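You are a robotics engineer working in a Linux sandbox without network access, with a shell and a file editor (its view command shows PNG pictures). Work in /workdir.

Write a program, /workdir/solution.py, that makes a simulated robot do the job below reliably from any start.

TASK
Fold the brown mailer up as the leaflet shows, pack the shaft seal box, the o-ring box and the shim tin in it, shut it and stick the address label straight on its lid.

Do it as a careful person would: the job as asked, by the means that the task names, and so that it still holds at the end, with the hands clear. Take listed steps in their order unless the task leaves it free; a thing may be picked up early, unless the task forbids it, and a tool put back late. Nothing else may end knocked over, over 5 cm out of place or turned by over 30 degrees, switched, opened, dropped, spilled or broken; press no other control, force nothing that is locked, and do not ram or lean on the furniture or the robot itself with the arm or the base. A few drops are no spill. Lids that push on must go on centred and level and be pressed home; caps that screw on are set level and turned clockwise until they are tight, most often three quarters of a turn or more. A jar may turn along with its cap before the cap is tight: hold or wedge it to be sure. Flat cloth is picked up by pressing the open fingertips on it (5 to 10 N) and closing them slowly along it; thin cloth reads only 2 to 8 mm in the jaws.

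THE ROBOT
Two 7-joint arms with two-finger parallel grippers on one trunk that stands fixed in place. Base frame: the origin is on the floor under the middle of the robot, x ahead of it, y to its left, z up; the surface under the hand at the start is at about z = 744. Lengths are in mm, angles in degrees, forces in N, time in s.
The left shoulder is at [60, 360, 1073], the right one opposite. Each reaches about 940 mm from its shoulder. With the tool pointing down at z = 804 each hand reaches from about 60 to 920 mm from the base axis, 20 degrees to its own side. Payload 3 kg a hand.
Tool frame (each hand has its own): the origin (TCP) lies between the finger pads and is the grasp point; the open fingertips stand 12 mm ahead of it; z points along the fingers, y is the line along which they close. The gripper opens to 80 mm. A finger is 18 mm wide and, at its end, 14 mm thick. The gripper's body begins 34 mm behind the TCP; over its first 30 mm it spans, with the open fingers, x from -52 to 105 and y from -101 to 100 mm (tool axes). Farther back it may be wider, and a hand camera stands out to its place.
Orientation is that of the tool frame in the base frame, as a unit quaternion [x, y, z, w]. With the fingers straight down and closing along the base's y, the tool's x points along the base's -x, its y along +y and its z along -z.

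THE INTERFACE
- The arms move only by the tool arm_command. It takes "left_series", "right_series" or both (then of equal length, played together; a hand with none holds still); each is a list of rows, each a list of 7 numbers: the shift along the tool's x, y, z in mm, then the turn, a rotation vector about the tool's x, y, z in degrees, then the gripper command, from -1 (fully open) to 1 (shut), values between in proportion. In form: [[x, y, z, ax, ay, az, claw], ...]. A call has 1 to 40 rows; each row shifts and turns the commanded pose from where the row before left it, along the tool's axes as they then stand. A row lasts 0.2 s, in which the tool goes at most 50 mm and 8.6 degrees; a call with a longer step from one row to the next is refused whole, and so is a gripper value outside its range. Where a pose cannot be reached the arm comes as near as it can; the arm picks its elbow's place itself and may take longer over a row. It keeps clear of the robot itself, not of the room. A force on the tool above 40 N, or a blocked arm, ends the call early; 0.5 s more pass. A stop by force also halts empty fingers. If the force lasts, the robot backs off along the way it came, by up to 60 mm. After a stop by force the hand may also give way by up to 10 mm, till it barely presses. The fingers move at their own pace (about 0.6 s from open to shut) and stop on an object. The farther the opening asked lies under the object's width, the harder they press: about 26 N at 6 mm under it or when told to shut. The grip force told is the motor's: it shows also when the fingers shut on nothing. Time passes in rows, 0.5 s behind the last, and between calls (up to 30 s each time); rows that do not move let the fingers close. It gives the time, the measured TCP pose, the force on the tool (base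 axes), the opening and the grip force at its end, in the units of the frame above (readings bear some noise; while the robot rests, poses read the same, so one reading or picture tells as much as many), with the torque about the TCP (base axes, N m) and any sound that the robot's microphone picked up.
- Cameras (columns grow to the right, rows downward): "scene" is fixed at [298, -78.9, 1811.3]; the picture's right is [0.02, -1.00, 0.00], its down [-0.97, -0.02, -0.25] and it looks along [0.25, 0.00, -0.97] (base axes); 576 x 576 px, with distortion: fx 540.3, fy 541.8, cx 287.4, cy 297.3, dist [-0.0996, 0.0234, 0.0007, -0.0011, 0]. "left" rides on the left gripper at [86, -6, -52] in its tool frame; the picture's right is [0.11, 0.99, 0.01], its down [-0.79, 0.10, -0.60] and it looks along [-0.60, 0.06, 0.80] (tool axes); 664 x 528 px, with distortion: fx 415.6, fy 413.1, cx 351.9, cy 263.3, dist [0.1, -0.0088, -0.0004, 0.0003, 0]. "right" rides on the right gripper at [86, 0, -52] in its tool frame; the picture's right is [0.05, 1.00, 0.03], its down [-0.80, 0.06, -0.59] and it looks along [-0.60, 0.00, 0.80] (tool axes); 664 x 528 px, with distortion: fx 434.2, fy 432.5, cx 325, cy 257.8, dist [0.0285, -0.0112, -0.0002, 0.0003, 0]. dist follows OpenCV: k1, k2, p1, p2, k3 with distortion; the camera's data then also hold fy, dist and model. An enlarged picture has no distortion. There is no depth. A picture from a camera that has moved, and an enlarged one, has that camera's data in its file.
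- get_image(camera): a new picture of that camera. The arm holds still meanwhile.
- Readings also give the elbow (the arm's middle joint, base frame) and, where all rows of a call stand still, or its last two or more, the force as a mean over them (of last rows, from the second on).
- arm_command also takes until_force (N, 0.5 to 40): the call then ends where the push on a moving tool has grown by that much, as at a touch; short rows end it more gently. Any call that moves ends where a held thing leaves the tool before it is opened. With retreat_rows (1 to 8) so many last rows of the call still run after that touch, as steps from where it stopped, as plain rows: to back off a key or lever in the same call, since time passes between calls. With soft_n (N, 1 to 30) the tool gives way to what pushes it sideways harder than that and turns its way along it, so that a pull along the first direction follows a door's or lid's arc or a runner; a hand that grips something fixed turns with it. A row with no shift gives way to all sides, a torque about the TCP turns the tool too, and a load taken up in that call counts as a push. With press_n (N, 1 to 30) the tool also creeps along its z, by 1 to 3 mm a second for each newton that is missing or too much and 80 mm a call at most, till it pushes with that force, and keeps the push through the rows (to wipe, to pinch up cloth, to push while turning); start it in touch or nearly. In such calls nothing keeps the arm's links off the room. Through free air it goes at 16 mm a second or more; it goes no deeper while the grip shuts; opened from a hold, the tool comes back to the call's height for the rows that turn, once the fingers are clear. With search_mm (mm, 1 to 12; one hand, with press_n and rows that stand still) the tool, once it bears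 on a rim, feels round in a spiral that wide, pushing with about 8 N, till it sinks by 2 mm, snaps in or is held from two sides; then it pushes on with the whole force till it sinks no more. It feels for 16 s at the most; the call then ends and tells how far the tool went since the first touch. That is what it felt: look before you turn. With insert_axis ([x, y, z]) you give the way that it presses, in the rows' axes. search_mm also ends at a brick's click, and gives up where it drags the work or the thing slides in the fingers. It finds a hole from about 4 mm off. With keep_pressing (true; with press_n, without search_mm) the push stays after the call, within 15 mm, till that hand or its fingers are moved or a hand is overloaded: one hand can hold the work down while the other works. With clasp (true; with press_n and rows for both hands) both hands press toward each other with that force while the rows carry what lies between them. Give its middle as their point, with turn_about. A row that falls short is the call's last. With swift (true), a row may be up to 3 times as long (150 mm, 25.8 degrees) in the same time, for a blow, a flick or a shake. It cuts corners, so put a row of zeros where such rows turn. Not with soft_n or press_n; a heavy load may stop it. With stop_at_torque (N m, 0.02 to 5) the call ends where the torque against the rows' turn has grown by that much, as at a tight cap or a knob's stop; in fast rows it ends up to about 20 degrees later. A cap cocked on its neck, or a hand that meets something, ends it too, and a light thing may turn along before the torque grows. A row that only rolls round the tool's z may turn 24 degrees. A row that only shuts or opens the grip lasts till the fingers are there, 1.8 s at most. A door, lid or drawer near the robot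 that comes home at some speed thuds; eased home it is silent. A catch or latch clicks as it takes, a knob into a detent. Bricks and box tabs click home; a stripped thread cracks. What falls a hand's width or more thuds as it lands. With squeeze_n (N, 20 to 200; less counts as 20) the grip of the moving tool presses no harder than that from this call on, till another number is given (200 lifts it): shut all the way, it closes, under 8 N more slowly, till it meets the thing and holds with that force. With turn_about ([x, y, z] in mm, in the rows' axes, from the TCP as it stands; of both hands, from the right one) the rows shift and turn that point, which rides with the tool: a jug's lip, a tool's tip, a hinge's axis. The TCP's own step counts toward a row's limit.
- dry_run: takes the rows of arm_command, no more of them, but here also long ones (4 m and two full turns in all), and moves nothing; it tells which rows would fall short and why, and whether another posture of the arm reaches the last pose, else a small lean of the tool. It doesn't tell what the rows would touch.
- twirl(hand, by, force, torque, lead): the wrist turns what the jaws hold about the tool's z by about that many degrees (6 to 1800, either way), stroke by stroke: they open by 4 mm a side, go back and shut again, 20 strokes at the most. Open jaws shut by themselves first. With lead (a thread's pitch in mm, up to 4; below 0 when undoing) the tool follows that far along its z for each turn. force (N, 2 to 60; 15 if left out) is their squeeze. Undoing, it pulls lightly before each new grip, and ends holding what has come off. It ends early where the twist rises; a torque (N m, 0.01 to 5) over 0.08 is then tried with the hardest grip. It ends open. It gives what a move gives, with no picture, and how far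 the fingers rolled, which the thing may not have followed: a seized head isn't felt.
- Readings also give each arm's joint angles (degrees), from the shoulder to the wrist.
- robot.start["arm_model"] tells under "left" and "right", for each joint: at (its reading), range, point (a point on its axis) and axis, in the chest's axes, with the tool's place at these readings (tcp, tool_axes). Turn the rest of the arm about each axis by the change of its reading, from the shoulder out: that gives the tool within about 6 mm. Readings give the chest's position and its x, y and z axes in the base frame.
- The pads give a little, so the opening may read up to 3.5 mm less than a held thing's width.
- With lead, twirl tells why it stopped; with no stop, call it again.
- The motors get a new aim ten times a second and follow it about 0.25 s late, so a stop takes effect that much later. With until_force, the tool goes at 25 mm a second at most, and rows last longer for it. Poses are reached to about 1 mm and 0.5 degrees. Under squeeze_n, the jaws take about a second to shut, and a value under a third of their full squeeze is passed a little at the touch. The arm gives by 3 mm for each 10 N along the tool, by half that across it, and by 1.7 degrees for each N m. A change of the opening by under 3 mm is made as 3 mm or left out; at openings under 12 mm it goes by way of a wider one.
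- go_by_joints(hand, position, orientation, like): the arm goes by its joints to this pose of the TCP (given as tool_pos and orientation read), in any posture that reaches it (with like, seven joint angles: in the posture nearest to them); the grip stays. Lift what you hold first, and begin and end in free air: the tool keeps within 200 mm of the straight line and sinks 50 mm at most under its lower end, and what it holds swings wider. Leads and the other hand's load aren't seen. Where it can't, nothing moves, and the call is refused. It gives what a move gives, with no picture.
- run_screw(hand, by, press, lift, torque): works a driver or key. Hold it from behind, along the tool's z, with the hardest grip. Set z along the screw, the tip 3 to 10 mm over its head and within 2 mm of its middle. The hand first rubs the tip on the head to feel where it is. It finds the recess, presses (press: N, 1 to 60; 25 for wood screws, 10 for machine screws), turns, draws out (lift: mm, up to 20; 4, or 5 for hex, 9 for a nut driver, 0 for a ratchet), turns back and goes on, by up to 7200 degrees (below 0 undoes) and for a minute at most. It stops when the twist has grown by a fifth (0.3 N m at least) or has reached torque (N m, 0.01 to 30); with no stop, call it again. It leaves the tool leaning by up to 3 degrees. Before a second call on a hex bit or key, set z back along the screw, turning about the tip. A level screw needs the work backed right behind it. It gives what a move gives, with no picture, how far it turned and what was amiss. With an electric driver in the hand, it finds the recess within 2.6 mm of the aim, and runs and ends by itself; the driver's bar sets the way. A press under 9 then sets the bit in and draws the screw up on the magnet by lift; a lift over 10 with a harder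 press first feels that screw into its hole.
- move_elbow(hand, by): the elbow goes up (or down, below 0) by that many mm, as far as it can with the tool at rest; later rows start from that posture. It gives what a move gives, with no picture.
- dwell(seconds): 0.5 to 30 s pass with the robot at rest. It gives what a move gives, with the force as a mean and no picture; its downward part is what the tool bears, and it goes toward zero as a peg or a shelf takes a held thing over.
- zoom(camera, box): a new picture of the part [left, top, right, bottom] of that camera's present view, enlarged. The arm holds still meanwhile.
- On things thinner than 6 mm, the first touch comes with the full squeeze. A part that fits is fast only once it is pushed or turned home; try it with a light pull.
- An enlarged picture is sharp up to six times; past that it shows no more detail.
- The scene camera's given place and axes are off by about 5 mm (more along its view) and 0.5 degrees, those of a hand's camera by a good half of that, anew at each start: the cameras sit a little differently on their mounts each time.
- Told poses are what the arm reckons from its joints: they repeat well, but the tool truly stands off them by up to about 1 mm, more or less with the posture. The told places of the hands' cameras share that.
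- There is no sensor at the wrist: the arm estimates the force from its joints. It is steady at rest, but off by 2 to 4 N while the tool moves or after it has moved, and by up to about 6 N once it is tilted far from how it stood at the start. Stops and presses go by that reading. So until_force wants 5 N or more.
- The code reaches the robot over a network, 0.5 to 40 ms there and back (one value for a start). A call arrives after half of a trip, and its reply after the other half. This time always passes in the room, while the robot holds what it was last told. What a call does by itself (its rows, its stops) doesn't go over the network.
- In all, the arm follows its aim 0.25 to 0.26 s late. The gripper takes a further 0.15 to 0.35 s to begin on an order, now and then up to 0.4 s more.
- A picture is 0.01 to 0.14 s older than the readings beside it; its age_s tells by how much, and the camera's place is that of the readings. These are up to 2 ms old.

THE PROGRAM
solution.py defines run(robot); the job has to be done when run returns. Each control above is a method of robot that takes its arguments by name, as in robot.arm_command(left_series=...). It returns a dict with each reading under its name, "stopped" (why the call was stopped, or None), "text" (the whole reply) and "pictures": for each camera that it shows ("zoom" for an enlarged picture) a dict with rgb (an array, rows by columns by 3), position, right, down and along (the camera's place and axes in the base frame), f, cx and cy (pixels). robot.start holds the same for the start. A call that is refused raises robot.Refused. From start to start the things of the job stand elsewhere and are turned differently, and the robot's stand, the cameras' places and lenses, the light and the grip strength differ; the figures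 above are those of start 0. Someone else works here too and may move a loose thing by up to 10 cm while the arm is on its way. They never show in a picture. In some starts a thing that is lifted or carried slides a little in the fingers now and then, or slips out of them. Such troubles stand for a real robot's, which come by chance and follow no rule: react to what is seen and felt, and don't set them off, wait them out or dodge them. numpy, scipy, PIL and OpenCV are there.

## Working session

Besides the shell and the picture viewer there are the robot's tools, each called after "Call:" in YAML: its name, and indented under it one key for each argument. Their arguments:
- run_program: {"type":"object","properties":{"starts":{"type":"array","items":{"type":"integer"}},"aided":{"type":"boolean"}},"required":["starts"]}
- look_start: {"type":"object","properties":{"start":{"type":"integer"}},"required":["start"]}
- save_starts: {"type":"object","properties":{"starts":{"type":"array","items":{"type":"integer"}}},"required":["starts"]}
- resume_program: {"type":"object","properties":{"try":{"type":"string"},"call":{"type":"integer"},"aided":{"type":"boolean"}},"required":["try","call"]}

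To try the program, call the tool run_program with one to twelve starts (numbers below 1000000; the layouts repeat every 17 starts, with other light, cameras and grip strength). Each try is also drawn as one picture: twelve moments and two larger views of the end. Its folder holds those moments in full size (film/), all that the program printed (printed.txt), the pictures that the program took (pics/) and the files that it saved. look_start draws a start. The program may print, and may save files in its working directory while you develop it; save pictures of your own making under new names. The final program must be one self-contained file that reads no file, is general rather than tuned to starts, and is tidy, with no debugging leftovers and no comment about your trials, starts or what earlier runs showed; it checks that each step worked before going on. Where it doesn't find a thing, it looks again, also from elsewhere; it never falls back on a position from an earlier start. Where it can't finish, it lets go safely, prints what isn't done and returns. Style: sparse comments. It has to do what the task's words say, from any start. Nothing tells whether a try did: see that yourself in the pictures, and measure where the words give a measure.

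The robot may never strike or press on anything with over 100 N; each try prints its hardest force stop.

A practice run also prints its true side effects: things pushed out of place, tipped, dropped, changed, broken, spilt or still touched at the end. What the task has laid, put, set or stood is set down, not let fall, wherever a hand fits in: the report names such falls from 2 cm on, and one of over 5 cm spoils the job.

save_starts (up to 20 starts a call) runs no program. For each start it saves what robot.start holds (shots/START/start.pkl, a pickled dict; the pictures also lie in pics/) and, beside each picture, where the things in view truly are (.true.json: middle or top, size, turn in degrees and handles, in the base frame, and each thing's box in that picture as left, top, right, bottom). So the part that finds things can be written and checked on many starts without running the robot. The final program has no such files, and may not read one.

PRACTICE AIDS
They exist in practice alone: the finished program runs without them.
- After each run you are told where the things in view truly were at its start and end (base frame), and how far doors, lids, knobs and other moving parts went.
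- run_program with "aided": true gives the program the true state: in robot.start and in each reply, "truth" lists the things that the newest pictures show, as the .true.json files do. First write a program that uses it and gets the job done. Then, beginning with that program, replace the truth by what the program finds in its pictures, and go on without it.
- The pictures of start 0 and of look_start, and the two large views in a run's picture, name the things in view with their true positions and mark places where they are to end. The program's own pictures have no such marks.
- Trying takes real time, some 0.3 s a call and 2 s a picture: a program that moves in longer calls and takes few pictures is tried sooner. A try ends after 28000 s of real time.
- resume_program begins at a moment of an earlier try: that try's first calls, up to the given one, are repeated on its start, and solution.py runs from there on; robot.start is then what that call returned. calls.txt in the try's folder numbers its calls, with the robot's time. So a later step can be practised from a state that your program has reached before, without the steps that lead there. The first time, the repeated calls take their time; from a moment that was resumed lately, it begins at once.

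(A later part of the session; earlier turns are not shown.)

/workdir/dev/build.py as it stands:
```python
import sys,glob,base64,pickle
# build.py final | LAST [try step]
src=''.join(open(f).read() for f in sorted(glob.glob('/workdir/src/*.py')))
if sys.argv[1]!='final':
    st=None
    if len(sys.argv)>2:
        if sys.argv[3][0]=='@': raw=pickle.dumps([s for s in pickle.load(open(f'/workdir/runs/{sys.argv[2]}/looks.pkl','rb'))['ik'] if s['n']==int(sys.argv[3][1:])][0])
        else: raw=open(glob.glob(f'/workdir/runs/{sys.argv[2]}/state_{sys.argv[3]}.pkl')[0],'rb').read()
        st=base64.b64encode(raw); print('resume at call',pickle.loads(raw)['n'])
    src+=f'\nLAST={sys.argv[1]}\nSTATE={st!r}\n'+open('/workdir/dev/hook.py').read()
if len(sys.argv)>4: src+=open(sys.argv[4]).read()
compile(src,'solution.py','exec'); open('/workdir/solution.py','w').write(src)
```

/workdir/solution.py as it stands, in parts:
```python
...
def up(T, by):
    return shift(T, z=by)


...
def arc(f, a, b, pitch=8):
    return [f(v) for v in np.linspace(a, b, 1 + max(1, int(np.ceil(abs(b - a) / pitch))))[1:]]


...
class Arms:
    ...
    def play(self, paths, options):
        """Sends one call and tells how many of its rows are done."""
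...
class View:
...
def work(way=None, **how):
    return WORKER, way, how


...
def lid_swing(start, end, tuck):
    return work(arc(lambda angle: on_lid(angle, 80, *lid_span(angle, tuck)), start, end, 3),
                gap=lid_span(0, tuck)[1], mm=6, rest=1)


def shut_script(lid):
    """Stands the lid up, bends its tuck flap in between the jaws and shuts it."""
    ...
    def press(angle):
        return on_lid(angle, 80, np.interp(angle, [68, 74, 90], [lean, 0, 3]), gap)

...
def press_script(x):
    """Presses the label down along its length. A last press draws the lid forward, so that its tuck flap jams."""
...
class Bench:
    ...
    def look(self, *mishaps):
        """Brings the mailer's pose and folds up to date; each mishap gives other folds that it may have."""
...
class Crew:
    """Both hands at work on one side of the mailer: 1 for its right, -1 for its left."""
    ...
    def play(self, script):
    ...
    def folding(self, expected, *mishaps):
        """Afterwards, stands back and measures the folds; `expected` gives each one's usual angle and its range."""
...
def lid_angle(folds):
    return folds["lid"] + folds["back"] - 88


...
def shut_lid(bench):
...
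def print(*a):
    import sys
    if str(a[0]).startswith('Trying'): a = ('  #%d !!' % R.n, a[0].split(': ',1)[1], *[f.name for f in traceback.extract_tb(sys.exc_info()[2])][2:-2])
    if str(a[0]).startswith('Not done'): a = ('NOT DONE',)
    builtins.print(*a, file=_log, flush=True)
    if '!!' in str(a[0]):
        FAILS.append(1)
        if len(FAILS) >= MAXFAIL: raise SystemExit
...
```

```bash
cd /workdir && cat src/f_job.py
```

```text
# ---------------------------------------------------------------- the job

def slide(bench, route):
    """Slides the flat blank, caged between two fingertips, as far along the route as one cage reaches."""
    arms, options = bench.arms, []
    cameras = [cs(angle) for angle in range(0, 360, 30)]

    def worth(cost):
        count = np.argmax(np.r_[cost, np.inf] > max(16, min(cost[0] + 4, 25)))
        return count - 0.1 * cost[:max(count, 1)].mean(), count

    for cage in CAGES:
        tips = {}
        for h, corner in zip(HANDS, cage):
            tips[h] = corner, max(cameras, key=lambda camera: worth(
                arms.strain({h: route @ cage_tip(corner, camera, 2)}, {h: 0})[0]
                + 3 - 3 * OUTWARD[h] * route[:, 1, :2] @ camera))
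        tools = {h: route @ cage_tip(*tips[h], 2) for h in HANDS}
        cost = arms.strain(tools, dict.fromkeys(HANDS, 0))[0]
        cost += 60 * (0.6 - unit((tools["left"] - tools["right"])[:, :3, 3])[:, 1]).clip(0)
        options.append((worth(cost), tips))
    (_, count), tips = max(options, key=lambda option: option[0])
    require(count > 1, "there is no way to slide the blank")

    def at(frames, play, height):
        return {h: up(np.reshape(frames, (-1, 4, 4)) @ cage_tip(*tips[h], play), height + felt[h]) for h in HANDS}

    felt = dict.fromkeys(HANDS, 0)
    bench.make_room(np.vstack([hand_balls(T, 0) for T in at(route[:count], 7, 0).values()]), 12)
    bench.stand_back()
    for h, T in at(route[0], 7, 50).items():
        bench.travel(h, T[0], 0)
    bench.look()
    if np.abs(np.concatenate(step(bench.M, route[0]))).max() > 6:
        return
    felt = arms.feel({h: T[0] for h, T in at(bench.M, 7, 0).items()})
    felt = {h: min(rise, 1.5) if rise > -2.5 else 1 for h, rise in felt.items()}  # a tip may be past the table's edge
    arms.move(at(bench.M, 7, 1.3), mm=3, rest=1)
    arms.move(at([bench.M, *route[1:count]], 2, 1.3), mm=5, deg=2)
    bench.M = route[count - 1]
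    arms.move(at(bench.M, 6, 2), mm=3)
    arms.move(at(bench.M, 6, 30), mm=15)
    bench.stand_back()
    bench.look()


def raise_front_wall(bench):
    script = front_script(128)
    plans = []
    for side in (1, -1):
        lip = pose((55 * side, -121.5, 0))
        places = [bench.table @ level(-25, y, 1.5, yaw) @ inv(lip) for y in range(-300, 400, 20)
                  for yaw in (-100, -90, -80)]
        moments = key_moments(script, side) + key_moments([work(cage_tip((1, -1), (1, 0), 2))], side)
        plans.append((*bench.best_place(moments, [M for M in places if M[1, 3] > -130]), side, lip, moments))
    goal, _, side, lip, moments = min(plans, key=lambda plan: plan[1])
    for _ in range(6):
        offset, turn = step(bench.M, goal)
        if np.linalg.norm(offset) < 15 and abs(turn[2]) < 5 and -35 < bench.depth((bench.M @ lip)[:3, 3]) < -18:
            break
        route = bench.route(goal @ pose(4 * unit(-step(goal, bench.M)[0] * [1, 1, 0])))  # the cage has some play
        bench.clear_for(route, moments, 40)
        slide(bench, route)
    else:
        raise Trouble("the blank does not come to the table's edge")
    crew = Crew(bench, side)
    bench.stand_back()
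    with crew.folding({"front": (75, 0, 110)}):
        crew.play(script)
    require(bench.folds["front"] > 60, "the front wall does not stand")


def easier_crew(bench, grip, script, sequels=([],)):
    """The crew for a script, and the one of some sets of later moments that goes best with it."""
    def cost(crew, later):
        moments = key_moments([hold(grip)] + script, crew.side) + later
        return bench.best_place(moments)[1] + min(crew.reach_cost(grip), 16)

    return min(((Crew(bench, side), later) for side in (1, -1) for later in sequels), key=lambda pair: cost(*pair))


def raise_back_wall(bench):
    folds = bench.folds
    creasing = {side: key_moments(back_over_script(42, 156), side) for side in (1, -1)}

    def grip():
        return front_grip(folds["front"], lean=-5)

    if folds["back"] < 25:
        crew, later = easier_crew(bench, grip(), back_lift_script(folds["front"]), creasing.values())
        crew.take(grip, back_lift_script(folds["front"]), later)
        with crew.folding({"back": (40, 0, 90)}):
            crew.play(back_lift_script(crew.front))
        require(folds["back"] > 25, "the back wall did not come up")
    crew = Crew(bench, min(creasing, key=lambda side: bench.rate(bench.M[None], creasing[side])[0]))
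    with crew.folding({"back": (88, 20, 125), "lid": (4, -15, 50), "front": (folds["front"], 40, 110),
                       ("back ear", 1): (-14,), ("back ear", -1): (-14,)}):
        crew.play(back_over_script(min(folds["back"], 80), 156 if folds["back"] < 65 else 159))
    require(80 < folds["back"] < 108, "the back wall does not stand")


def lock_tabs(crew):
    """Holds the liner upright in jaws that just touch it and pushes its tabs into their slots."""
    arms, gap = crew.bench.arms, 9
    for depth in (15, 13, 12, 11, 11, 10, 10, 10, 9, 9):
        if "click" not in arms.heard:
            crew.play([work(astride(10), gap=gap, rest=4), work(astride(10, depth), mm=2, rest=3)])
            gap = np.clip(gap + (-1 if arms.width(crew.hands[WORKER]) > 9.9 else 1), 5, 10)
            crew.play([work(astride(10), gap=16, rest=2)])
    crew.play([work(gap=40), work(astride(12, 120))])
    require("click" in arms.heard, "the side wall's tabs did not click home")


def fold_side(bench, side):
    folds, crew = bench.folds, Crew(bench, side)
    second = folds["rim", -side] > 75
    if folds["rim", side] > 75 and folds["side", side] > 82:
        return
    foot, front = (-94, 90) if second else (-226, 87)
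    plan = ear_script(-1, 88) + ear_script(1, 88) + side_script(front, foot) + roll_script(48)
    plan += lid_back_script(4) if second else lid_forward_script(4)
    crew.take(lambda: front_grip(front), plan, press=4, front=front)
    with crew.folding({"back": (87, 66, 100), "lid": (-12 if second else 4, -35, 25), "tuck": (5, -20, 30),
                       ("front ear", side): (84, 0, 130), ("back ear", side): (84, -16, 130)}):
        if second and folds["lid"] > -6:
            crew.play(lid_back_script(folds["lid"]))
            folds["lid"] = -12
        for end, name, wall in ((-1, "front ear", min(front, 89)), (1, "back ear", min(folds["back"], 90))):
            if folds[name, side] < 60:
                crew.play(ear_script(end, wall))
        if not second:
            crew.play(lid_forward_script(folds["lid"]))
    require(min(folds["front ear", side], folds["back ear", side]) > 60, "an ear is not folded in")
    if folds["side", side] < 28:
        with crew.folding({("side", side): (48, 0, 95)}):
            crew.play(side_script(front, foot))
        require(folds["side", side] > 28, "the side wall did not come up")
    with crew.folding({"front": (90,), "back": (88,), ("front ear", side): (90,), ("back ear", side): (90,),
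                       ("side", side): (90, 30, 95)}):
        bench.arms.heard = ""
        crew.play((roll_script if folds["liner", side] < 35 else reroll_script)(folds["side", side]))
        folds.update({("side", side): 51, ("rim", side): 45, ("liner", side): 65})
        lock_tabs(crew)
        folds.update({(name, side): 90 for name in ("side", "rim", "liner")})
        crew.play(leave(front_grip(90)))
    require(folds["side", side] > 82, "the side wall is not locked")


def lid_angle(folds):
    return folds["lid"] + folds["back"] - 88


def crease_tuck(bench):
    folds = bench.folds

    def script():
        return tuck_script(lid_angle(folds), folds["tuck"], 134 if folds["tuck"] < 40 else 137)

    crew, _ = easier_crew(bench, SIDE_GRIP, script())
    crew.take(lambda: SIDE_GRIP, script(), press=4)
    with crew.folding({"lid": (-72, -105, 10), "tuck": (78, 0, 125)}):
        crew.play(script() + leave(SIDE_GRIP))
    require(folds["tuck"] > 65 and folds["lid"] < -50, "the tuck flap is not creased")


def crease_wing(bench, side):
    folds, crew = bench.folds, Crew(bench, side)

    def script():
        return wing_script(lid_angle(folds), 160 if folds["wing", side] < 40 else 165)

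    crew.take(lambda: UPRIGHT_GRIP, [hold([SIDE_GRIP, UPRIGHT_GRIP])] * (side > 0) + script(), press=4)
    with crew.folding({"lid": (folds["lid"], -105, -40), ("wing", side): (88, 0, 125)}):
        crew.play(script() + leave(UPRIGHT_GRIP))
    require(folds["wing", side] > 80, "a wing of the lid is not creased")


def make_way(bench, part):
    """Draws the mailer away from a part."""
    toward = unit(apply(inv(bench.M), part.T[:3, 3]) * [1, 1, 0])
    crew = Crew(bench, 1 if toward[0] > 0 else -1)
    places = [bench.M @ pose(-100 * rot(Z, angle) @ toward) for angle in range(-60, 61, 20)]
    crew.carry(lambda: UPRIGHT_GRIP, bench.best_place(crew.approach(UPRIGHT_GRIP), places)[0])
    crew.play(leave(UPRIGHT_GRIP) + [LOOK])


def put_in(bench, part):
    rings, seal, tin = bench.parts
    slots = {rings: (31, 6, 0), seal: (-27, 56.5 - seal.size[:2].mean() / 2, 4),
             tin: (-27, 55.5 - seal.size[:2].mean() - tin.size[1] / 2, 4)}
    x, y, play = slots[part]
    if not bench.pick(part):
        make_way(bench, part)
        require(bench.pick(part), f"the {part.name} lies too close to the mailer")
    start = part.T @ part.grip
    over = hand((x, y - play, 95))
    height = bench.z + 125
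    bench.bring(up(start, 30), mm=25)
    turn = np.mean([90 + wrap(yaw_of(T) - 90) for T in (start, bench.M @ over)])
    ways = [[up(start, height - start[2, 3]), hand(apply(bench.M, (-150, by, 110)), cs(turn)), bench.M @ over]
            for by in (-60, -25, 10)]
    bench.bring(bench.arms.choose("left", ways, 80, bench.mailer()), mm=35)
    bench.look()
    bench.bring(bench.M @ np.array([over, hand((x, y - play, 36))]), mm=20)
    bench.bring(bench.M @ np.array([hand((x, y - play, 21.5)), hand((x, y, 21.5))]), mm=5, rest=1)
    bench.release()
    bench.arms.go("left", bench.M @ np.array([hand((x, y, 80)), hand((x, 0, 130))]), mm=25)


def pack(bench, part):
    try:
        put_in(bench, part)
    except Slipped as mishap:
        print(f"While packing, {mishap}")
    view = bench.peer("left", bench.M[:3, 3], -bench.M[:2, 1], -22, 260)
    found = part.find([view], apply(bench.M, 1.5 * Z), (130, 130), lift=1)
    bench.look()
    require(found and (np.abs(apply(inv(bench.M), part.T[:3, 3])[:2]) < (70, 45)).all(),
            f"the {part.name} is not in the mailer")
    bench.loose.remove(part)


def shut_lid(bench):
    folds, crew = bench.folds, Crew(bench, 1)
    script = shut_script if lid_angle(folds) < 10 else reshut_script
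    if script is shut_script:
        bench.label.grip = side, swivel = label_reach(bench)
        labelling = key_moments(sum(label_scripts(LABEL_X * side, 0, swivel), []) + press_script(LABEL_X * side), side)
        crew.take(lambda: SIDE_GRIP, script(lid_angle(folds)), labelling, press=4)
    shut = {"lid": (90, -70, 92), "tuck": (90, 50, 92), "back": (90,), ("wing", 1): (90,), ("wing", -1): (90,)}
    with crew.folding(shut, {"lid": 45, "tuck": 68}):
        if lid_angle(folds) < 80:
            crew.play(script(lid_angle(folds)))
    require(lid_angle(folds) > 80, "the lid is not shut")


def label_reach(bench):
    """Which side's hand fetches the label, and how far it turns about its closing line to reach the feeder."""
    arms, swivels, options = bench.arms, np.arange(0, 56, 5), []
    for side, h in ((1, "right"), (-1, "left")):
        chain, cost = arms.chain[h], swivels / 10 - side
        for y, z, away in ((-28, 7, 0), (-28, 7, 50), (0, 100, 0)):
            tools = mirrored([back(label_hand(0, y, z, swivel), away) for swivel in swivels], side)
            q, miss = chain.solve(bench.label.T @ tools)
            balls = chain.balls(q, 46)
            room = np.minimum(clearance(balls, [arms.fixtures["stand"]]), apart(balls, arms.chain[OTHER[h]].shoulder))
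            cost += (18 - chain.slack(q)).clip(0) + miss + (25 - room).clip(0)
            cost += (np.abs(q - chain.EASY).max(1) - 130).clip(0)
        options.append((cost.min(), side, swivels[cost.argmin()]))
    return min(options)[1:]


def peel_label(bench):
    arms, label = bench.arms, bench.label
    bench.stand_back()
    before = label.T
    views = [bench.peer("right", before[:3, 3], camera, 0, 230) for camera in ((0, -1), (-1, -0.5))]
    require(label.find(views, before[:3, 3], (170, 170), lift=3), "the label is not on its feeder")
    if label.T[:3, 0] @ before[:3, 0] < 0:
        label.T = label.T @ level(0, 0, 0, 180)
    bench.note_feeder()
    if np.linalg.norm(step(before, label.T)[0]) > 30:
        label.grip = label_reach(bench)
    side, swivel = label.grip
    h = HANDS[::-side][WORKER]

    def at(y, z):
        return label.T @ mirrored(label_hand(0, y, z, swivel), side)[0]

    if h == "left":
        bench.travel("right", hand((330, -720, 1070), (-0.34, -0.94)))
    bench.travel(h, up(back(at(-28, 7), 50), 10), 46)
    del arms.fixtures["label"]
    feeder = arms.fixtures.pop("feeder")
    try:
        arms.go(h, [back(at(-28, 7), 40), at(-28, 7)], mm=12)
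        for gap, y, z in ((12, -28, 7), (12, -23, 14), (0, -23, 14)):
            arms.go(h, at(y, z), gap=gap, mm=4, rest=3)
        arms.go(h, at(-3, 64), mm=5, rest=1)
        bench.carried = label
        arms.go(h, at(0, 110), mm=25)
    finally:
        arms.fixtures["feeder"] = feeder


def label_skew(bench, crew, swivel):
    """Shows the label to the other hand's camera and tells how far it sits aside, ahead and turned in the jaws."""
    shown = up(label_lay(LABEL_X * crew.side, swivel, 71), 30)
    root = pose(apply(bench.M @ mirrored(shown, crew.side)[0], 12 * Z), bench.M[:3, :3])

    def build(x):
        return bench.label.outline(bench.label.size, root @ pose(R=rot(X, x[4])) @ level(*x[:4]) @ pose(28.5 * Y))

    for camera, lean in (((-0.6, 1), -5), ((-1, 0.4), 5), ((-0.3, 1), 10)):
        crew.play([work(shown, gap=0, far=True),
                   hold(bench.gaze((LABEL_X * crew.side, 8, 125), camera, lean, 320), gap=80, far=True)])
        x, share, count = fit([bench.view(crew.hands[HOLDER])], whiteness, build, (0, 0, 0, 0, -45), (8, 8, 1, 12, 3),
                              (16, 8, 4, 2))
        if share > 0.5 and count > 20:
            return x[[0, 1, 3]]
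    bench.carried = None
    raise Trouble("the label is not in the jaws")


def stick_label(bench):
    label = bench.label
    if bench.carried is not label:
        peel_label(bench)
    side, swivel = label.grip
    crew = Crew(bench, side)
    aside, ahead, turned = label_skew(bench, crew, swivel)
    laying, leaving = label_scripts(side * (LABEL_X - aside), np.clip(1.5 - ahead, -12, 12), swivel - side * turned)
    crew.play(laying)
    bench.carried = None
    try:
        crew.play(leaving)
    except Trouble:
        bench.stand_back()


def press_home(bench):
    """Presses label and lid down and measures the label, whose slope tells whether the lid stays shut."""
    label, (side, _) = bench.label, bench.label.grip

    def build(x):
        return label.outline(label.size, bench.M @ hinge(59 * Y + 63 * Z, X, -x[3]) @ level(x[0], x[1], 64.5, x[2]))

    Crew(bench, side).play(press_script(side * LABEL_X))
    bench.stand_back()
    bench.look()
    top, label.colour = apply(bench.M, (LABEL_X, 0, 64.5)), whiteness
    views = [bench.peer("right", top, (0, -1), -15, 240), bench.view("left")]
    require(label.find(views, top, (120, 120), lift=3), "the label is not seen on the lid")
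    seen = inv(bench.M) @ label.T
    x, y, turn, gape = fit(views, whiteness, build, (*seen[:2, 3], yaw_of(seen), 0), (9, 9, 5, 8), (12, 8, 5, 3, 2))[0]
    require(gape < 1, "the lid springs up")
    require(abs(x) < 50 and abs(y) < 14 and abs(wrap(turn, 180)) < 5, "the label is askew")


def let_go(bench, keep=None):
    arms = bench.arms
    if bench.carried in bench.parts:
        bench.set_down(bench.carried.T)
    if keep is None or bench.carried is not keep:
        for h in HANDS:
            if arms.gap[h] == 0 and arms.width(h) > 1:
                arms.go(h, gap=arms.width(h) + 20, rest=3, squeeze_n=200)
        bench.stand_back()


def plan(bench):
    return [("find the things", Bench.survey),
            ("raise the front wall", raise_front_wall),
            ("raise the back wall", raise_back_wall),
            ("fold and lock the right side", fold_side, 1),
            ("fold and lock the left side", fold_side, -1),
            ("crease the tuck flap", crease_tuck),
            ("crease the left wing", crease_wing, -1),
            ("crease the right wing", crease_wing, 1),
            *[(f"pack the {part.name}", pack, part) for part in bench.parts],
            ("shut the lid", shut_lid),
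            ("lay the label on the lid", stick_label),
            ("press label and lid down", press_home)]


def persist(bench, name, action, *details):
    """Tries a step until it works, or the same thing has gone wrong three times."""
    troubles = []
    while len(troubles) < 9 and all(troubles.count(trouble) < 3 for trouble in troubles):
        try:
            if troubles:
                let_go(bench, bench.label)
                if bench.table is not None:
                    bench.look()
            return action(bench, *details)
        except (Trouble, ValueError, bench.robot.Refused) as trouble:
            print(f"Trying to {name}: {trouble}")
            troubles.append(str(trouble))
    raise Stuck


def run(robot):
    bench = Bench(robot)
    steps = plan(bench)
    try:
        while steps:
            persist(bench, *steps[0])
            steps.pop(0)
    except Stuck:
        print("Not done:", "; ".join(name for name, *_ in steps))
    with suppress(Stuck):
        persist(bench, "let go", let_go)
```

```bash
cd /workdir && dev/ed <<'EOF'
@@@
RELAX = 123


def tuck_in_script(lid):
===
def tuck_in_script(lid):
@@@
    return [lid_swing(lid, 50, 130), lid_swing(50, 50, RELAX), lid_swing(50, 68, RELAX), work(press(68), gap=gap, mm=4, rest=1),
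            work(arc(press, 68, 93, 2), rest=30), work(up(press(93), 40), mm=8), work(up(press(93), 110))]
===
    return [lid_swing(lid, 50, 130), lid_swing(50, 50, 124), lid_swing(50, 68, 124),
            work(press(68), gap=gap, mm=4, rest=1), work(arc(press, 68, 93, 2), rest=30),
            work(up(press(93), 40), mm=8), work(up(press(93), 110))]
EOF
cat > tmp/x2.py <<'EOF'

def _plan(b):
    def t(b):
        crew = Crew(b, 1); crew.held = b.M; b.look(); folds = b.folds
        shut = {"lid": (90, -70, 92), "tuck": (90, 50, 92), "back": (90,), ("wing", 1): (90,), ("wing", -1): (90,)}
        try:
            with crew.folding(shut, {"lid": 45, "tuck": 68}):
                crew.play(shut_script(lid_angle(folds)))
            if lid_angle(folds) < 80: shut_lid(b)
            if lid_angle(folds) > 80: Crew(b, 1).play(press_script(20))
        except Trouble as e: print('trouble', e)
        raise SystemExit
    return [('x%d' % i, t) for i in range(14)]
EOF
python3 dev/build.py 13 090_start126 @531 tmp/x2.py && grep -n RELAX solution.py; awk 'length>120' src/*.py; python3 -c "import ast;ast.parse(open('solution.py').read());print('ok')"
```

```text
resume at call 531
ok
```

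Call:
resume_program:
  try: "090_start126"
  call: 531
  aided: true

```text
start 126: the program ran to its end; ended at 894 s after 50 calls; force stops 0; side effects: none; picture: runs/094_start126/film.png
truly, at the start (base frame, mm): brown mailer middle [514.0, 74.0, 741.0], turned -38.0 degrees; shaft seal box middle [425.0, 507.0, 748.0], turned 66.0 degrees; brown mailer inside top [516.0, 77.0, 743.0], turned -38.0 degrees; o-ring box middle [595.0, 405.0, 749.0], turned 22.0 degrees; shim tin middle [422.0, 332.0, 749.0], turned -151.0 degrees; address label middle [715.0, -159.0, 815.0], turned -78.0 degrees; brown mailer right front ear middle [550.0, -68.0, 741.0], turned to -0.0 degrees (shut 90.0, open 0.0); brown mailer front wall middle [458.0, 3.0, 741.0], turned to 0.0 degrees (shut 90.0, open 0.0); brown mailer right outer wall middle [612.0, -3.0, 741.0], turned to -0.0 degrees (shut 90.0, open 0.0); brown mailer right wall top middle [640.0, -24.0, 741.0], turned to 0.0 degrees (shut 90.0, open 0.0); brown mailer left front ear middle [367.0, 76.0, 741.0], turned to -0.0 degrees (shut 90.0, open 0.0); brown mailer right inner wall middle [667.0, -46.0, 741.0], turned to 0.0 degrees (shut 90.0, open 0.0); brown mailer left lid wing middle [542.0, 281.0, 741.0], turned to 0.0 degrees (shut 90.0, open 0.0); brown mailer right back ear middle [660.0, 73.0, 741.0], turned to 0.0 degrees (shut 90.0, open 0.0); brown mailer left outer wall middle [416.0, 152.0, 741.0], turned to -0.0 degrees (shut 90.0, open 0.0); brown mailer back wall middle [570.0, 146.0, 741.0], turned to -0.0 degrees (shut 90.0, open 0.0)
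truly, at the end (base frame, mm): brown mailer middle [497.0, 128.0, 741.0], turned -121.0 degrees; address label middle [715.0, -159.0, 815.0], turned -78.0 degrees; brown mailer lid middle [498.0, 128.0, 802.0], turned to 91.2 degrees (shut 90.0, open 0.0); brown mailer right wall top middle [450.0, 51.0, 805.0], turned to 79.8 degrees (shut 90.0, open 0.0); brown mailer front wall middle [447.0, 159.0, 773.0], turned to 89.3 degrees (shut 90.0, open 0.0); brown mailer tuck flap middle [449.0, 157.0, 772.0], turned to 88.4 degrees (shut 90.0, open 0.0); brown mailer right lid wing middle [455.0, 57.0, 779.0], turned to 89.1 degrees (shut 90.0, open 0.0); brown mailer right front ear middle [422.0, 68.0, 772.0], turned to 89.5 degrees (shut 90.0, open 0.0); brown mailer right inner wall middle [452.0, 54.0, 775.0], turned to 99.4 degrees (shut 90.0, open 0.0); brown mailer right outer wall middle [449.0, 48.0, 773.0], turned to 89.6 degrees (shut 90.0, open 0.0); brown mailer left wall top middle [544.0, 205.0, 805.0], turned to 86.8 degrees (shut 90.0, open 0.0); brown mailer back wall middle [547.0, 97.0, 773.0], turned to 91.1 degrees (shut 90.0, open 0.0); brown mailer left lid wing middle [541.0, 198.0, 779.0], turned to 89.1 degrees (shut 90.0, open 0.0); brown mailer left front ear middle [516.0, 222.0, 772.0], turned to 89.5 degrees (shut 90.0, open 0.0); brown mailer left inner wall middle [542.0, 202.0, 774.0], turned to 92.5 degrees (shut 90.0, open 0.0); brown mailer left outer wall middle [546.0, 208.0, 773.0], turned to 89.6 degrees (shut 90.0, open 0.0)
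truly, parts that move: brown mailer right front ear turns from 90 (shut) to 0 (open) degrees: -0 at the start, -0 to 89.5 on the way, 89.5 at the end; brown mailer front wall turns from 90 (shut) to 0 (open) degrees: 0 at the start, 0 to 90 on the way, 89.3 at the end; brown mailer right outer wall turns from 90 (shut) to 0 (open) degrees: -0 at the start, -0 to 89.7 on the way, 89.6 at the end; brown mailer right wall top turns from 90 (shut) to 0 (open) degrees: 0 at the start, 0 to 79.8 on the way, 79.8 at the end; brown mailer left front ear turns from 90 (shut) to 0 (open) degrees: -0 at the start, -0 to 89.6 on the way, 89.5 at the end; brown mailer right inner wall turns from 90 (shut) to 0 (open) degrees: 0 at the start, 0 to 99.5 on the way, 99.4 at the end; brown mailer left lid wing turns from 90 (shut) to 0 (open) degrees: 0 at the start, 0 to 89.2 on the way, 89.1 at the end; brown mailer right back ear turns from 90 (shut) to 0 (open) degrees: 0 at the start, 0 to 0 on the way, 0 at the end
```

```bash
cd /workdir && python3 dev/build.py 13 && python3 -c "import ast;ast.parse(open('solution.py').read());print('ok')" && tail -5 solution.py && cp -r src tmp/src_before_095
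```

```text
ok
    try: _run(R)
    except SystemExit: pass
    except BaseException: print(traceback.format_exc()[-900:])
    print('end #%d t%.0f cpu %.0f real %.0f' % (R.n, R.t, _time.process_time(), _time.time()-t0))
    pickle.dump(dict(looks=LOOKS, views=VIEWS, ik=IK), open('looks.pkl', 'wb'))
```

Call:
run_program:
  starts: [136,137,138,139,140,141,142,145,148,150,151,152]
  aided: true

```text
start 136: the program ran to its end; ended at 959 s after 643 calls; force stops 0; side effects: none; picture: runs/095_start136/film.png
truly, at the start (base frame, mm): brown mailer middle [491.0, -153.0, 746.0], turned -80.0 degrees; shaft seal box middle [556.0, 132.0, 754.0], turned -136.0 degrees; brown mailer inside top [495.0, -152.0, 747.0], turned -80.0 degrees; o-ring box middle [678.0, 228.0, 753.0], turned -42.0 degrees; shim tin middle [584.0, 208.0, 752.0], turned -35.0 degrees; address label middle [621.0, -365.0, 819.0], turned -129.0 degrees; brown mailer left inner wall middle [456.0, 38.0, 746.0], turned to 0.0 degrees (shut 90.0, open 0.0); brown mailer left wall top middle [462.0, 5.0, 746.0], turned to 0.0 degrees (shut 90.0, open 0.0); brown mailer left back ear middle [558.0, -22.0, 746.0], turned to 0.0 degrees (shut 90.0, open 0.0); brown mailer left outer wall middle [468.0, -30.0, 746.0], turned to -0.0 degrees (shut 90.0, open 0.0); brown mailer left lid wing middle [649.0, -17.0, 746.0], turned to 0.0 degrees (shut 90.0, open 0.0); brown mailer right wall top middle [519.0, -310.0, 746.0], turned to 0.0 degrees (shut 90.0, open 0.0); brown mailer right outer wall middle [513.0, -276.0, 746.0], turned to -0.0 degrees (shut 90.0, open 0.0); brown mailer left front ear middle [382.0, -54.0, 746.0], turned to -0.0 degrees (shut 90.0,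 open 0.0); brown mailer right inner wall middle [525.0, -344.0, 746.0], turned to 0.0 degrees (shut 90.0, open 0.0); label feeder middle [653.0, -390.0, 782.0], turned -129.0 degrees
truly, at the end (base frame, mm): brown mailer middle [524.0, 39.0, 746.0], turned -106.0 degrees; address label middle [518.0, 20.0, 808.0], turned -106.0 degrees; brown mailer left wall top middle [549.0, 125.0, 809.0], turned to 86.6 degrees (shut 90.0, open 0.0); brown mailer right wall top middle [498.0, -48.0, 809.0], turned to 81.8 degrees (shut 90.0, open 0.0); brown mailer left front ear middle [517.0, 135.0, 776.0], turned to 89.5 degrees (shut 90.0, open 0.0); brown mailer left outer wall middle [550.0, 129.0, 777.0], turned to 89.6 degrees (shut 90.0, open 0.0); label feeder middle [653.0, -391.0, 782.0], turned -129.0 degrees; brown mailer left lid wing middle [547.0, 117.0, 783.0], turned to 89.7 degrees (shut 90.0, open 0.0); brown mailer left inner wall middle [548.0, 122.0, 778.0], turned to 92.7 degrees (shut 90.0, open 0.0); brown mailer right outer wall middle [498.0, -51.0, 777.0], turned to 89.6 degrees (shut 90.0, open 0.0); brown mailer right lid wing middle [502.0, -40.0, 783.0], turned to 91.1 degrees (shut 90.0, open 0.0); brown mailer right inner wall middle [500.0, -44.0, 779.0], turned to 97.5 degrees (shut 90.0, open 0.0); brown mailer lid middle [524.0, 39.0, 806.0], turned to 91.3 degrees (shut 90.0, open 0.0); brown mailer front wall middle [467.0, 55.0, 777.0], turned to 89.4 degrees (shut 90.0, open 0.0); brown mailer tuck flap middle [470.0, 55.0, 776.0], turned to 88.3 degrees (shut 90.0, open 0.0); brown mailer back wall middle [580.0, 22.0, 777.0], turned to 91.0 degrees (shut 90.0, open 0.0)
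truly, parts that move: brown mailer left inner wall turns from 90 (shut) to 0 (open) degrees: 0 at the start, 0 to 94.8 on the way, 92.7 at the end; brown mailer left wall top turns from 90 (shut) to 0 (open) degrees: 0 at the start, -0.2 to 99 on the way, 86.6 at the end; brown mailer left back ear turns from 90 (shut) to 0 (open) degrees: 0 at the start, -37.6 to 154.9 on the way, 89.5 at the end; brown mailer left outer wall turns from 90 (shut) to 0 (open) degrees: -0 at the start, -0 to 90.4 on the way, 89.6 at the end; brown mailer left lid wing turns from 90 (shut) to 0 (open) degrees: 0 at the start, -0.5 to 154.4 on the way, 89.7 at the end; brown mailer right wall top turns from 90 (shut) to 0 (open) degrees: 0 at the start, 0 to 97.4 on the way, 81.8 at the end; brown mailer right outer wall turns from 90 (shut) to 0 (open) degrees: -0 at the start, -0.1 to 90.4 on the way, 89.6 at the end; brown mailer left front ear turns from 90 (shut) to 0 (open) degrees: -0 at the start, -0 to 150 on the way, 89.5 at the end

start 137: the program ran to its end; ended at 150 s after 104 calls; force stops 0; side effects: none; picture: runs/095_start137/film.png
truly, at the start (base frame, mm): brown mailer middle [491.0, 109.0, 738.0], turned -174.0 degrees; shaft seal box middle [460.0, 314.0, 746.0], turned 170.0 degrees; brown mailer inside top [492.0, 105.0, 740.0], turned -174.0 degrees; o-ring box middle [638.0, 330.0, 746.0], turned -61.0 degrees; shim tin middle [386.0, 312.0, 746.0], turned -145.0 degrees; address label middle [342.0, -312.0, 812.0], turned -103.0 degrees; brown mailer front wall middle [481.0, 198.0, 738.0], turned to 0.0 degrees (shut 90.0, open 0.0); brown mailer right lid wing middle [406.0, -82.0, 738.0], turned to 0.0 degrees (shut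 90.0, open 0.0); brown mailer right back ear middle [385.0, 8.0, 738.0], turned to 0.0 degrees (shut 90.0, open 0.0); brown mailer right front ear middle [366.0, 185.0, 738.0], turned to -0.0 degrees (shut 90.0, open 0.0); brown mailer back wall middle [501.0, 19.0, 738.0], turned to -0.0 degrees (shut 90.0, open 0.0); brown mailer lid middle [511.0, -70.0, 738.0], turned to -0.0 degrees (shut 90.0, open 0.0); brown mailer left front ear middle [597.0, 210.0, 738.0], turned to -0.0 degrees (shut 90.0, open 0.0); brown mailer right outer wall middle [367.0, 95.0, 738.0], turned to -0.0 degrees (shut 90.0, open 0.0); brown mailer right wall top middle [332.0, 91.0, 738.0], turned to -0.0 degrees (shut 90.0, open 0.0); brown mailer tuck flap middle [520.0, -154.0, 738.0], turned to -0.0 degrees (shut 90.0, open 0.0)
truly, at the end (base frame, mm): brown mailer middle [491.0, 109.0, 739.0], turned -174.0 degrees; shaft seal box middle [460.0, 521.0, 746.0], turned 170.0 degrees; brown mailer inside top [492.0, 105.0, 740.0], turned -174.0 degrees; o-ring box middle [638.0, 330.0, 746.0], turned -61.0 degrees; shim tin middle [386.0, 312.0, 746.0], turned -145.0 degrees; address label middle [342.0, -312.0, 812.0], turned -103.0 degrees; label feeder middle [382.0, -321.0, 774.0], turned -103.0 degrees; brown mailer tuck flap middle [520.0, -154.0, 739.0], turned to -0.0 degrees (shut 90.0, open 0.0); brown mailer right lid wing middle [406.0, -82.0, 739.0], turned to 0.0 degrees (shut 90.0, open 0.0); brown mailer lid middle [511.0, -70.0, 739.0], turned to 0.0 degrees (shut 90.0, open 0.0); brown mailer front wall middle [481.0, 198.0, 739.0], turned to -0.0 degrees (shut 90.0, open 0.0); brown mailer right front ear middle [366.0, 185.0, 739.0], turned to 0.0 degrees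 (shut 90.0, open 0.0); brown mailer left front ear middle [597.0, 210.0, 739.0], turned to -0.0 degrees (shut 90.0, open 0.0); brown mailer left lid wing middle [615.0, -59.0, 739.0], turned to 0.0 degrees (shut 90.0, open 0.0); brown mailer right back ear middle [385.0, 8.0, 739.0], turned to 0.0 degrees (shut 90.0, open 0.0); brown mailer back wall middle [501.0, 19.0, 739.0], turned to -0.0 degrees (shut 90.0, open 0.0)
truly, parts that move: brown mailer front wall turns from 90 (shut) to 0 (open) degrees: 0 at the start, 0 to 0 on the way, -0 at the end; brown mailer right lid wing turns from 90 (shut) to 0 (open) degrees: 0 at the start, 0 to 0 on the way, 0 at the end; brown mailer right back ear turns from 90 (shut) to 0 (open) degrees: 0 at the start, 0 to 0 on the way, 0 at the end; brown mailer right front ear turns from 90 (shut) to 0 (open) degrees: -0 at the start, -0 to -0 on the way, 0 at the end; brown mailer back wall turns from 90 (shut) to 0 (open) degrees: -0 at the start, -0 to -0 on the way, -0 at the end; brown mailer lid turns from 90 (shut) to 0 (open) degrees: -0 at the start, -0 to -0 on the way, 0 at the end; brown mailer left front ear turns from 90 (shut) to 0 (open) degrees: -0 at the start, -0 to -0 on the way, -0 at the end; brown mailer right outer wall turns from 90 (shut) to 0 (open) degrees: -0 at the start, -0 to -0 on the way, 0 at the end

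start 138: the program ran to its end; ended at 951 s after 640 calls; force stops 1, the hardest at 40 N; side effects: none; picture: runs/095_start138/film.png
truly, at the start (base frame, mm): brown mailer middle [507.0, 47.0, 738.0], turned -101.0 degrees; shaft seal box middle [405.0, 345.0, 746.0], turned -42.0 degrees; brown mailer inside top [511.0, 46.0, 739.0], turned -101.0 degrees; o-ring box middle [531.0, 398.0, 745.0], turned -133.0 degrees; shim tin middle [661.0, 312.0, 745.0], turned 175.0 degrees; address label middle [680.0, -230.0, 811.0], turned -50.0 degrees; brown mailer right outer wall middle [483.0, -76.0, 738.0], turned to -0.0 degrees (shut 90.0, open 0.0); brown mailer right wall top middle [476.0, -110.0, 738.0], turned to 0.0 degrees (shut 90.0, open 0.0); brown mailer right inner wall middle [469.0, -144.0, 738.0], turned to 0.0 degrees (shut 90.0, open 0.0); brown mailer right front ear middle [397.0, -50.0, 738.0], turned to -0.0 degrees (shut 90.0, open 0.0); brown mailer right back ear middle [572.0, -85.0, 738.0], turned to 0.0 degrees (shut 90.0, open 0.0); brown mailer front wall middle [418.0, 64.0, 738.0], turned to 0.0 degrees (shut 90.0, open 0.0); brown mailer back wall middle [596.0, 29.0, 738.0], turned to -0.0 degrees (shut 90.0, open 0.0); brown mailer left inner wall middle [544.0, 237.0, 738.0], turned to 0.0 degrees (shut 90.0, open 0.0); brown mailer right lid wing middle [663.0, -92.0, 738.0], turned to 0.0 degrees (shut 90.0, open 0.0); brown mailer left wall top middle [537.0, 203.0, 738.0], turned to 0.0 degrees (shut 90.0, open 0.0)
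truly, at the end (base frame, mm): brown mailer middle [523.0, 131.0, 738.0], turned -121.0 degrees; address label middle [513.0, 115.0, 800.0], turned -120.0 degrees; brown mailer left wall top middle [569.0, 208.0, 801.0], turned to 82.1 degrees (shut 90.0, open 0.0); brown mailer right wall top middle [477.0, 53.0, 802.0], turned to 80.7 degrees (shut 90.0, open 0.0); brown mailer left lid wing middle [566.0, 201.0, 775.0], turned to 89.1 degrees (shut 90.0, open 0.0); brown mailer left outer wall middle [571.0, 211.0, 770.0], turned to 89.6 degrees (shut 90.0, open 0.0); brown mailer left inner wall middle [567.0, 205.0, 771.0], turned to 97.2 degrees (shut 90.0, open 0.0); label feeder middle [711.0, -204.0, 774.0], turned -50.0 degrees; brown mailer right outer wall middle [475.0, 50.0, 770.0], turned to 89.6 degrees (shut 90.0, open 0.0); brown mailer right lid wing middle [481.0, 60.0, 775.0], turned to 90.3 degrees (shut 90.0, open 0.0); brown mailer right inner wall middle [478.0, 56.0, 771.0], turned to 98.6 degrees (shut 90.0, open 0.0); brown mailer lid middle [523.0, 130.0, 799.0], turned to 91.1 degrees (shut 90.0, open 0.0); brown mailer front wall middle [472.0, 161.0, 769.0], turned to 89.2 degrees (shut 90.0, open 0.0); brown mailer tuck flap middle [474.0, 160.0, 768.0], turned to 88.5 degrees (shut 90.0, open 0.0); brown mailer back wall middle [573.0, 101.0, 770.0], turned to 91.2 degrees (shut 90.0, open 0.0)
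truly, parts that move: brown mailer right outer wall turns from 90 (shut) to 0 (open) degrees: -0 at the start, -0.1 to 90.4 on the way, 89.6 at the end; brown mailer right wall top turns from 90 (shut) to 0 (open) degrees: 0 at the start, 0 to 98.6 on the way, 80.7 at the end; brown mailer right inner wall turns from 90 (shut) to 0 (open) degrees: 0 at the start, 0 to 109.5 on the way, 98.6 at the end; brown mailer right front ear turns from 90 (shut) to 0 (open) degrees: -0 at the start, -0 to 152.5 on the way, 89.5 at the end; brown mailer right back ear turns from 90 (shut) to 0 (open) degrees: 0 at the start, -36.6 to 151.2 on the way, 89.5 at the end; brown mailer front wall turns from 90 (shut) to 0 (open) degrees: 0 at the start, 0 to 128.2 on the way, 89.2 at the end; brown mailer back wall turns from 90 (shut) to 0 (open) degrees: -0 at the start, -0 to 150.4 on the way, 91.2 at the end; brown mailer left inner wall turns from 90 (shut) to 0 (open) degrees: 0 at the start, -0.1 to 109.4 on the way, 97.2 at the end

start 139: the program ran to its end; ended at 1131 s after 747 calls; force stops 0; side effects: none; picture: runs/095_start139/film.png
truly, at the start (base frame, mm): brown mailer middle [557.0, -10.0, 749.0], turned 43.0 degrees; shaft seal box middle [350.0, 300.0, 757.0], turned 124.0 degrees; brown mailer inside top [555.0, -7.0, 751.0], turned 43.0 degrees; o-ring box middle [480.0, 341.0, 757.0], turned 1.0 degrees; shim tin middle [562.0, 287.0, 757.0], turned 91.0 degrees; address label middle [513.0, -346.0, 823.0], turned -117.0 degrees; brown mailer right lid wing middle [513.0, 194.0, 749.0], turned to 0.0 degrees (shut 90.0, open 0.0); brown mailer tuck flap middle [378.0, 184.0, 749.0], turned to -0.0 degrees (shut 90.0,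 open 0.0); mailer leaflet middle [840.0, -211.0, 881.0], turned -95.0 degrees; brown mailer lid middle [436.0, 122.0, 749.0], turned to -0.0 degrees (shut 90.0, open 0.0); brown mailer right back ear middle [582.0, 134.0, 749.0], turned to 0.0 degrees (shut 90.0, open 0.0); brown mailer front wall middle [619.0, -77.0, 749.0], turned to 0.0 degrees (shut 90.0, open 0.0); brown mailer back wall middle [496.0, 56.0, 749.0], turned to -0.0 degrees (shut 90.0, open 0.0); brown mailer right front ear middle [703.0, 3.0, 749.0], turned to -0.0 degrees (shut 90.0, open 0.0); brown mailer left front ear middle [533.0, -155.0, 749.0], turned to -0.0 degrees (shut 90.0, open 0.0); brown mailer left lid wing middle [358.0, 51.0, 749.0], turned to 0.0 degrees (shut 90.0, open 0.0)
truly, at the end (base frame, mm): brown mailer middle [499.0, -53.0, 749.0], turned -105.0 degrees; address label middle [495.0, -71.0, 812.0], turned -105.0 degrees; label feeder middle [549.0, -365.0, 785.0], turned -116.0 degrees; brown mailer left wall top middle [523.0, 34.0, 813.0], turned to 81.6 degrees (shut 90.0, open 0.0); brown mailer right wall top middle [475.0, -140.0, 813.0], turned to 84.3 degrees (shut 90.0, open 0.0); brown mailer left outer wall middle [524.0, 38.0, 781.0], turned to 89.6 degrees (shut 90.0, open 0.0); brown mailer left lid wing middle [522.0, 27.0, 787.0], turned to 89.1 degrees (shut 90.0, open 0.0); brown mailer left inner wall middle [522.0, 31.0, 782.0], turned to 97.7 degrees (shut 90.0, open 0.0); brown mailer right outer wall middle [475.0, -143.0, 781.0], turned to 89.6 degrees (shut 90.0, open 0.0); brown mailer right lid wing middle [478.0, -132.0, 787.0], turned to 89.1 degrees (shut 90.0, open 0.0); brown mailer right inner wall middle [476.0, -136.0, 782.0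], turned to 95.1 degrees (shut 90.0, open 0.0); brown mailer lid middle [500.0, -53.0, 810.0], turned to 91.3 degrees (shut 90.0, open 0.0); brown mailer front wall middle [442.0, -37.0, 781.0], turned to 89.4 degrees (shut 90.0, open 0.0); brown mailer tuck flap middle [445.0, -38.0, 780.0], turned to 88.3 degrees (shut 90.0, open 0.0); brown mailer back wall middle [556.0, -68.0, 781.0], turned to 91.0 degrees (shut 90.0, open 0.0)
truly, parts that move: brown mailer right lid wing turns from 90 (shut) to 0 (open) degrees: 0 at the start, 0 to 151.4 on the way, 89.1 at the end; brown mailer tuck flap turns from 90 (shut) to 0 (open) degrees: -0 at the start, -0.3 to 133.5 on the way, 88.3 at the end; brown mailer lid turns from 90 (shut) to 0 (open) degrees: -0 at the start, -117.8 to 91.5 on the way, 91.3 at the end; brown mailer right back ear turns from 90 (shut) to 0 (open) degrees: 0 at the start, -34.2 to 150.7 on the way, 89.5 at the end; brown mailer front wall turns from 90 (shut) to 0 (open) degrees: 0 at the start, -0.1 to 127.8 on the way, 89.4 at the end; brown mailer back wall turns from 90 (shut) to 0 (open) degrees: -0 at the start, -0.1 to 149.8 on the way, 91 at the end; brown mailer right front ear turns from 90 (shut) to 0 (open) degrees: -0 at the start, -0 to 153.7 on the way, 89.5 at the end; brown mailer left front ear turns from 90 (shut) to 0 (open) degrees: -0 at the start, -0.1 to 148.2 on the way, 89.5 at the end

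start 140: the program ran to its end; ended at 447 s after 290 calls; force stops 5, the hardest at 46 N; side effects: so mailer is still touched; so mailer right side is still touched; so mailer right roll is still touched; picture: runs/095_start140/film.png
truly, at the start (base frame, mm): brown mailer middle [380.0, -17.0, 735.0], turned -104.0 degrees; shaft seal box middle [433.0, 348.0, 743.0], turned 133.0 degrees; brown mailer inside top [384.0, -18.0, 737.0], turned -104.0 degrees; o-ring box middle [620.0, 299.0, 742.0], turned 139.0 degrees; shim tin middle [624.0, 193.0, 743.0], turned 170.0 degrees; address label middle [527.0, -319.0, 809.0], turned -120.0 degrees; label feeder middle [562.0, -339.0, 771.0], turned -120.0 degrees; brown mailer right lid wing middle [529.0, -162.0, 735.0], turned to 0.0 degrees (shut 90.0, open 0.0); brown mailer left inner wall middle [427.0, 172.0, 735.0], turned to 0.0 degrees (shut 90.0, open 0.0); brown mailer tuck flap middle [637.0, -81.0, 735.0], turned to -0.0 degrees (shut 90.0, open 0.0); brown mailer lid middle [554.0, -60.0, 735.0], turned to -0.0 degrees (shut 90.0, open 0.0); brown mailer right back ear middle [438.0, -151.0, 735.0], turned to 0.0 degrees (shut 90.0, open 0.0); brown mailer left wall top middle [418.0, 138.0, 735.0], turned to 0.0 degrees (shut 90.0, open 0.0); mailer leaflet middle [840.0, -123.0, 866.0], turned -86.0 degrees; brown mailer left back ear middle [494.0, 74.0, 735.0], turned to 0.0 degrees (shut 90.0, open 0.0); brown mailer left outer wall middle [410.0, 105.0, 735.0], turned to -0.0 degrees (shut 90.0, open 0.0)
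truly, at the end (base frame, mm): brown mailer middle [263.0, -25.0, 738.0], turned -133.0 degrees; shaft seal box middle [419.0, 479.0, 743.0], turned 133.0 degrees; brown mailer inside top [266.0, -28.0, 740.0], turned -133.0 degrees; o-ring box middle [521.0, 521.0, 742.0], turned 139.0 degrees; shim tin middle [620.0, 541.0, 743.0], turned 170.0 degrees; address label middle [527.0, -319.0, 809.0], turned -120.0 degrees; brown mailer left lid wing middle [389.0, 2.0, 855.0], turned to 24.0 degrees (shut 90.0, open 0.0); brown mailer tuck flap middle [336.0, -89.0, 939.0], turned to 0.4 degrees (shut 90.0, open 0.0); label feeder middle [562.0, -339.0, 771.0], turned -120.0 degrees; brown mailer left inner wall middle [396.0, 117.0, 737.0], turned to 0.2 degrees (shut 90.0, open 0.0); brown mailer left back ear middle [395.0, 11.0, 763.0], turned to -14.1 degrees (shut 90.0, open 0.0); brown mailer left wall top middle [372.0, 92.0, 737.0], turned to 0.0 degrees (shut 90.0, open 0.0); brown mailer lid middle [325.0, -80.0, 855.0], turned to 4.1 degrees (shut 90.0, open 0.0); brown mailer left front ear middle [288.0, 111.0, 765.0], turned to -0.2 degrees (shut 90.0, open 0.0); brown mailer left outer wall middle [348.0, 66.0, 737.0], turned to 0.7 degrees (shut 90.0, open 0.0); brown mailer right lid wing middle [253.0, -157.0, 857.0], turned to 1.0 degrees (shut 90.0, open 0.0)
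truly, parts that move: brown mailer right lid wing turns from 90 (shut) to 0 (open) degrees: 0 at the start, 0 to 1.1 on the way, 1 at the end; brown mailer left inner wall turns from 90 (shut) to 0 (open) degrees: 0 at the start, -0.5 to 0.2 on the way, 0.2 at the end; brown mailer tuck flap turns from 90 (shut) to 0 (open) degrees: -0 at the start, -0.3 to 2.3 on the way, 0.4 at the end; brown mailer lid turns from 90 (shut) to 0 (open) degrees: -0 at the start, -0 to 17.1 on the way, 4.1 at the end; brown mailer right back ear turns from 90 (shut) to 0 (open) degrees: 0 at the start, -41.8 to 0.4 on the way, -18.9 at the end; brown mailer left wall top turns from 90 (shut) to 0 (open) degrees: 0 at the start, -1 to 0.1 on the way, 0 at the end; brown mailer left back ear turns from 90 (shut) to 0 (open) degrees: 0 at the start, -41.8 to 1.9 on the way, -14.1 at the end; brown mailer left outer wall turns from 90 (shut) to 0 (open) degrees: -0 at the start, -1 to 3.4 on the way, 0.7 at the end

start 141: the program ran to its end; ended at 974 s after 656 calls; force stops 0; side effects: none; picture: runs/095_start141/film.png
truly, at the start (base frame, mm): brown mailer middle [452.0, -5.0, 744.0], turned -112.0 degrees; shaft seal box middle [406.0, 226.0, 751.0], turned -11.0 degrees; brown mailer inside top [456.0, -6.0, 745.0], turned -112.0 degrees; o-ring box middle [679.0, 152.0, 751.0], turned -105.0 degrees; shim tin middle [357.0, 166.0, 751.0], turned 19.0 degrees; address label middle [581.0, -270.0, 817.0], turned -96.0 degrees; label feeder middle [621.0, -275.0, 780.0], turned -96.0 degrees; brown mailer right lid wing middle [579.0, -170.0, 744.0], turned to 0.0 degrees (shut 90.0, open 0.0); brown mailer tuck flap middle [697.0, -105.0,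 744.0], turned to -0.0 degrees (shut 90.0, open 0.0); brown mailer lid middle [618.0, -73.0, 744.0], turned to -0.0 degrees (shut 90.0, open 0.0); brown mailer left inner wall middle [526.0, 175.0, 744.0], turned to 0.0 degrees (shut 90.0, open 0.0); brown mailer right back ear middle [491.0, -146.0, 744.0], turned to 0.0 degrees (shut 90.0, open 0.0); brown mailer back wall middle [536.0, -39.0, 744.0], turned to -0.0 degrees (shut 90.0, open 0.0); brown mailer left wall top middle [513.0, 143.0, 744.0], turned to 0.0 degrees (shut 90.0, open 0.0); brown mailer left lid wing middle [659.0, 25.0, 744.0], turned to 0.0 degrees (shut 90.0, open 0.0); brown mailer left outer wall middle [500.0, 111.0, 744.0], turned to -0.0 degrees (shut 90.0, open 0.0)
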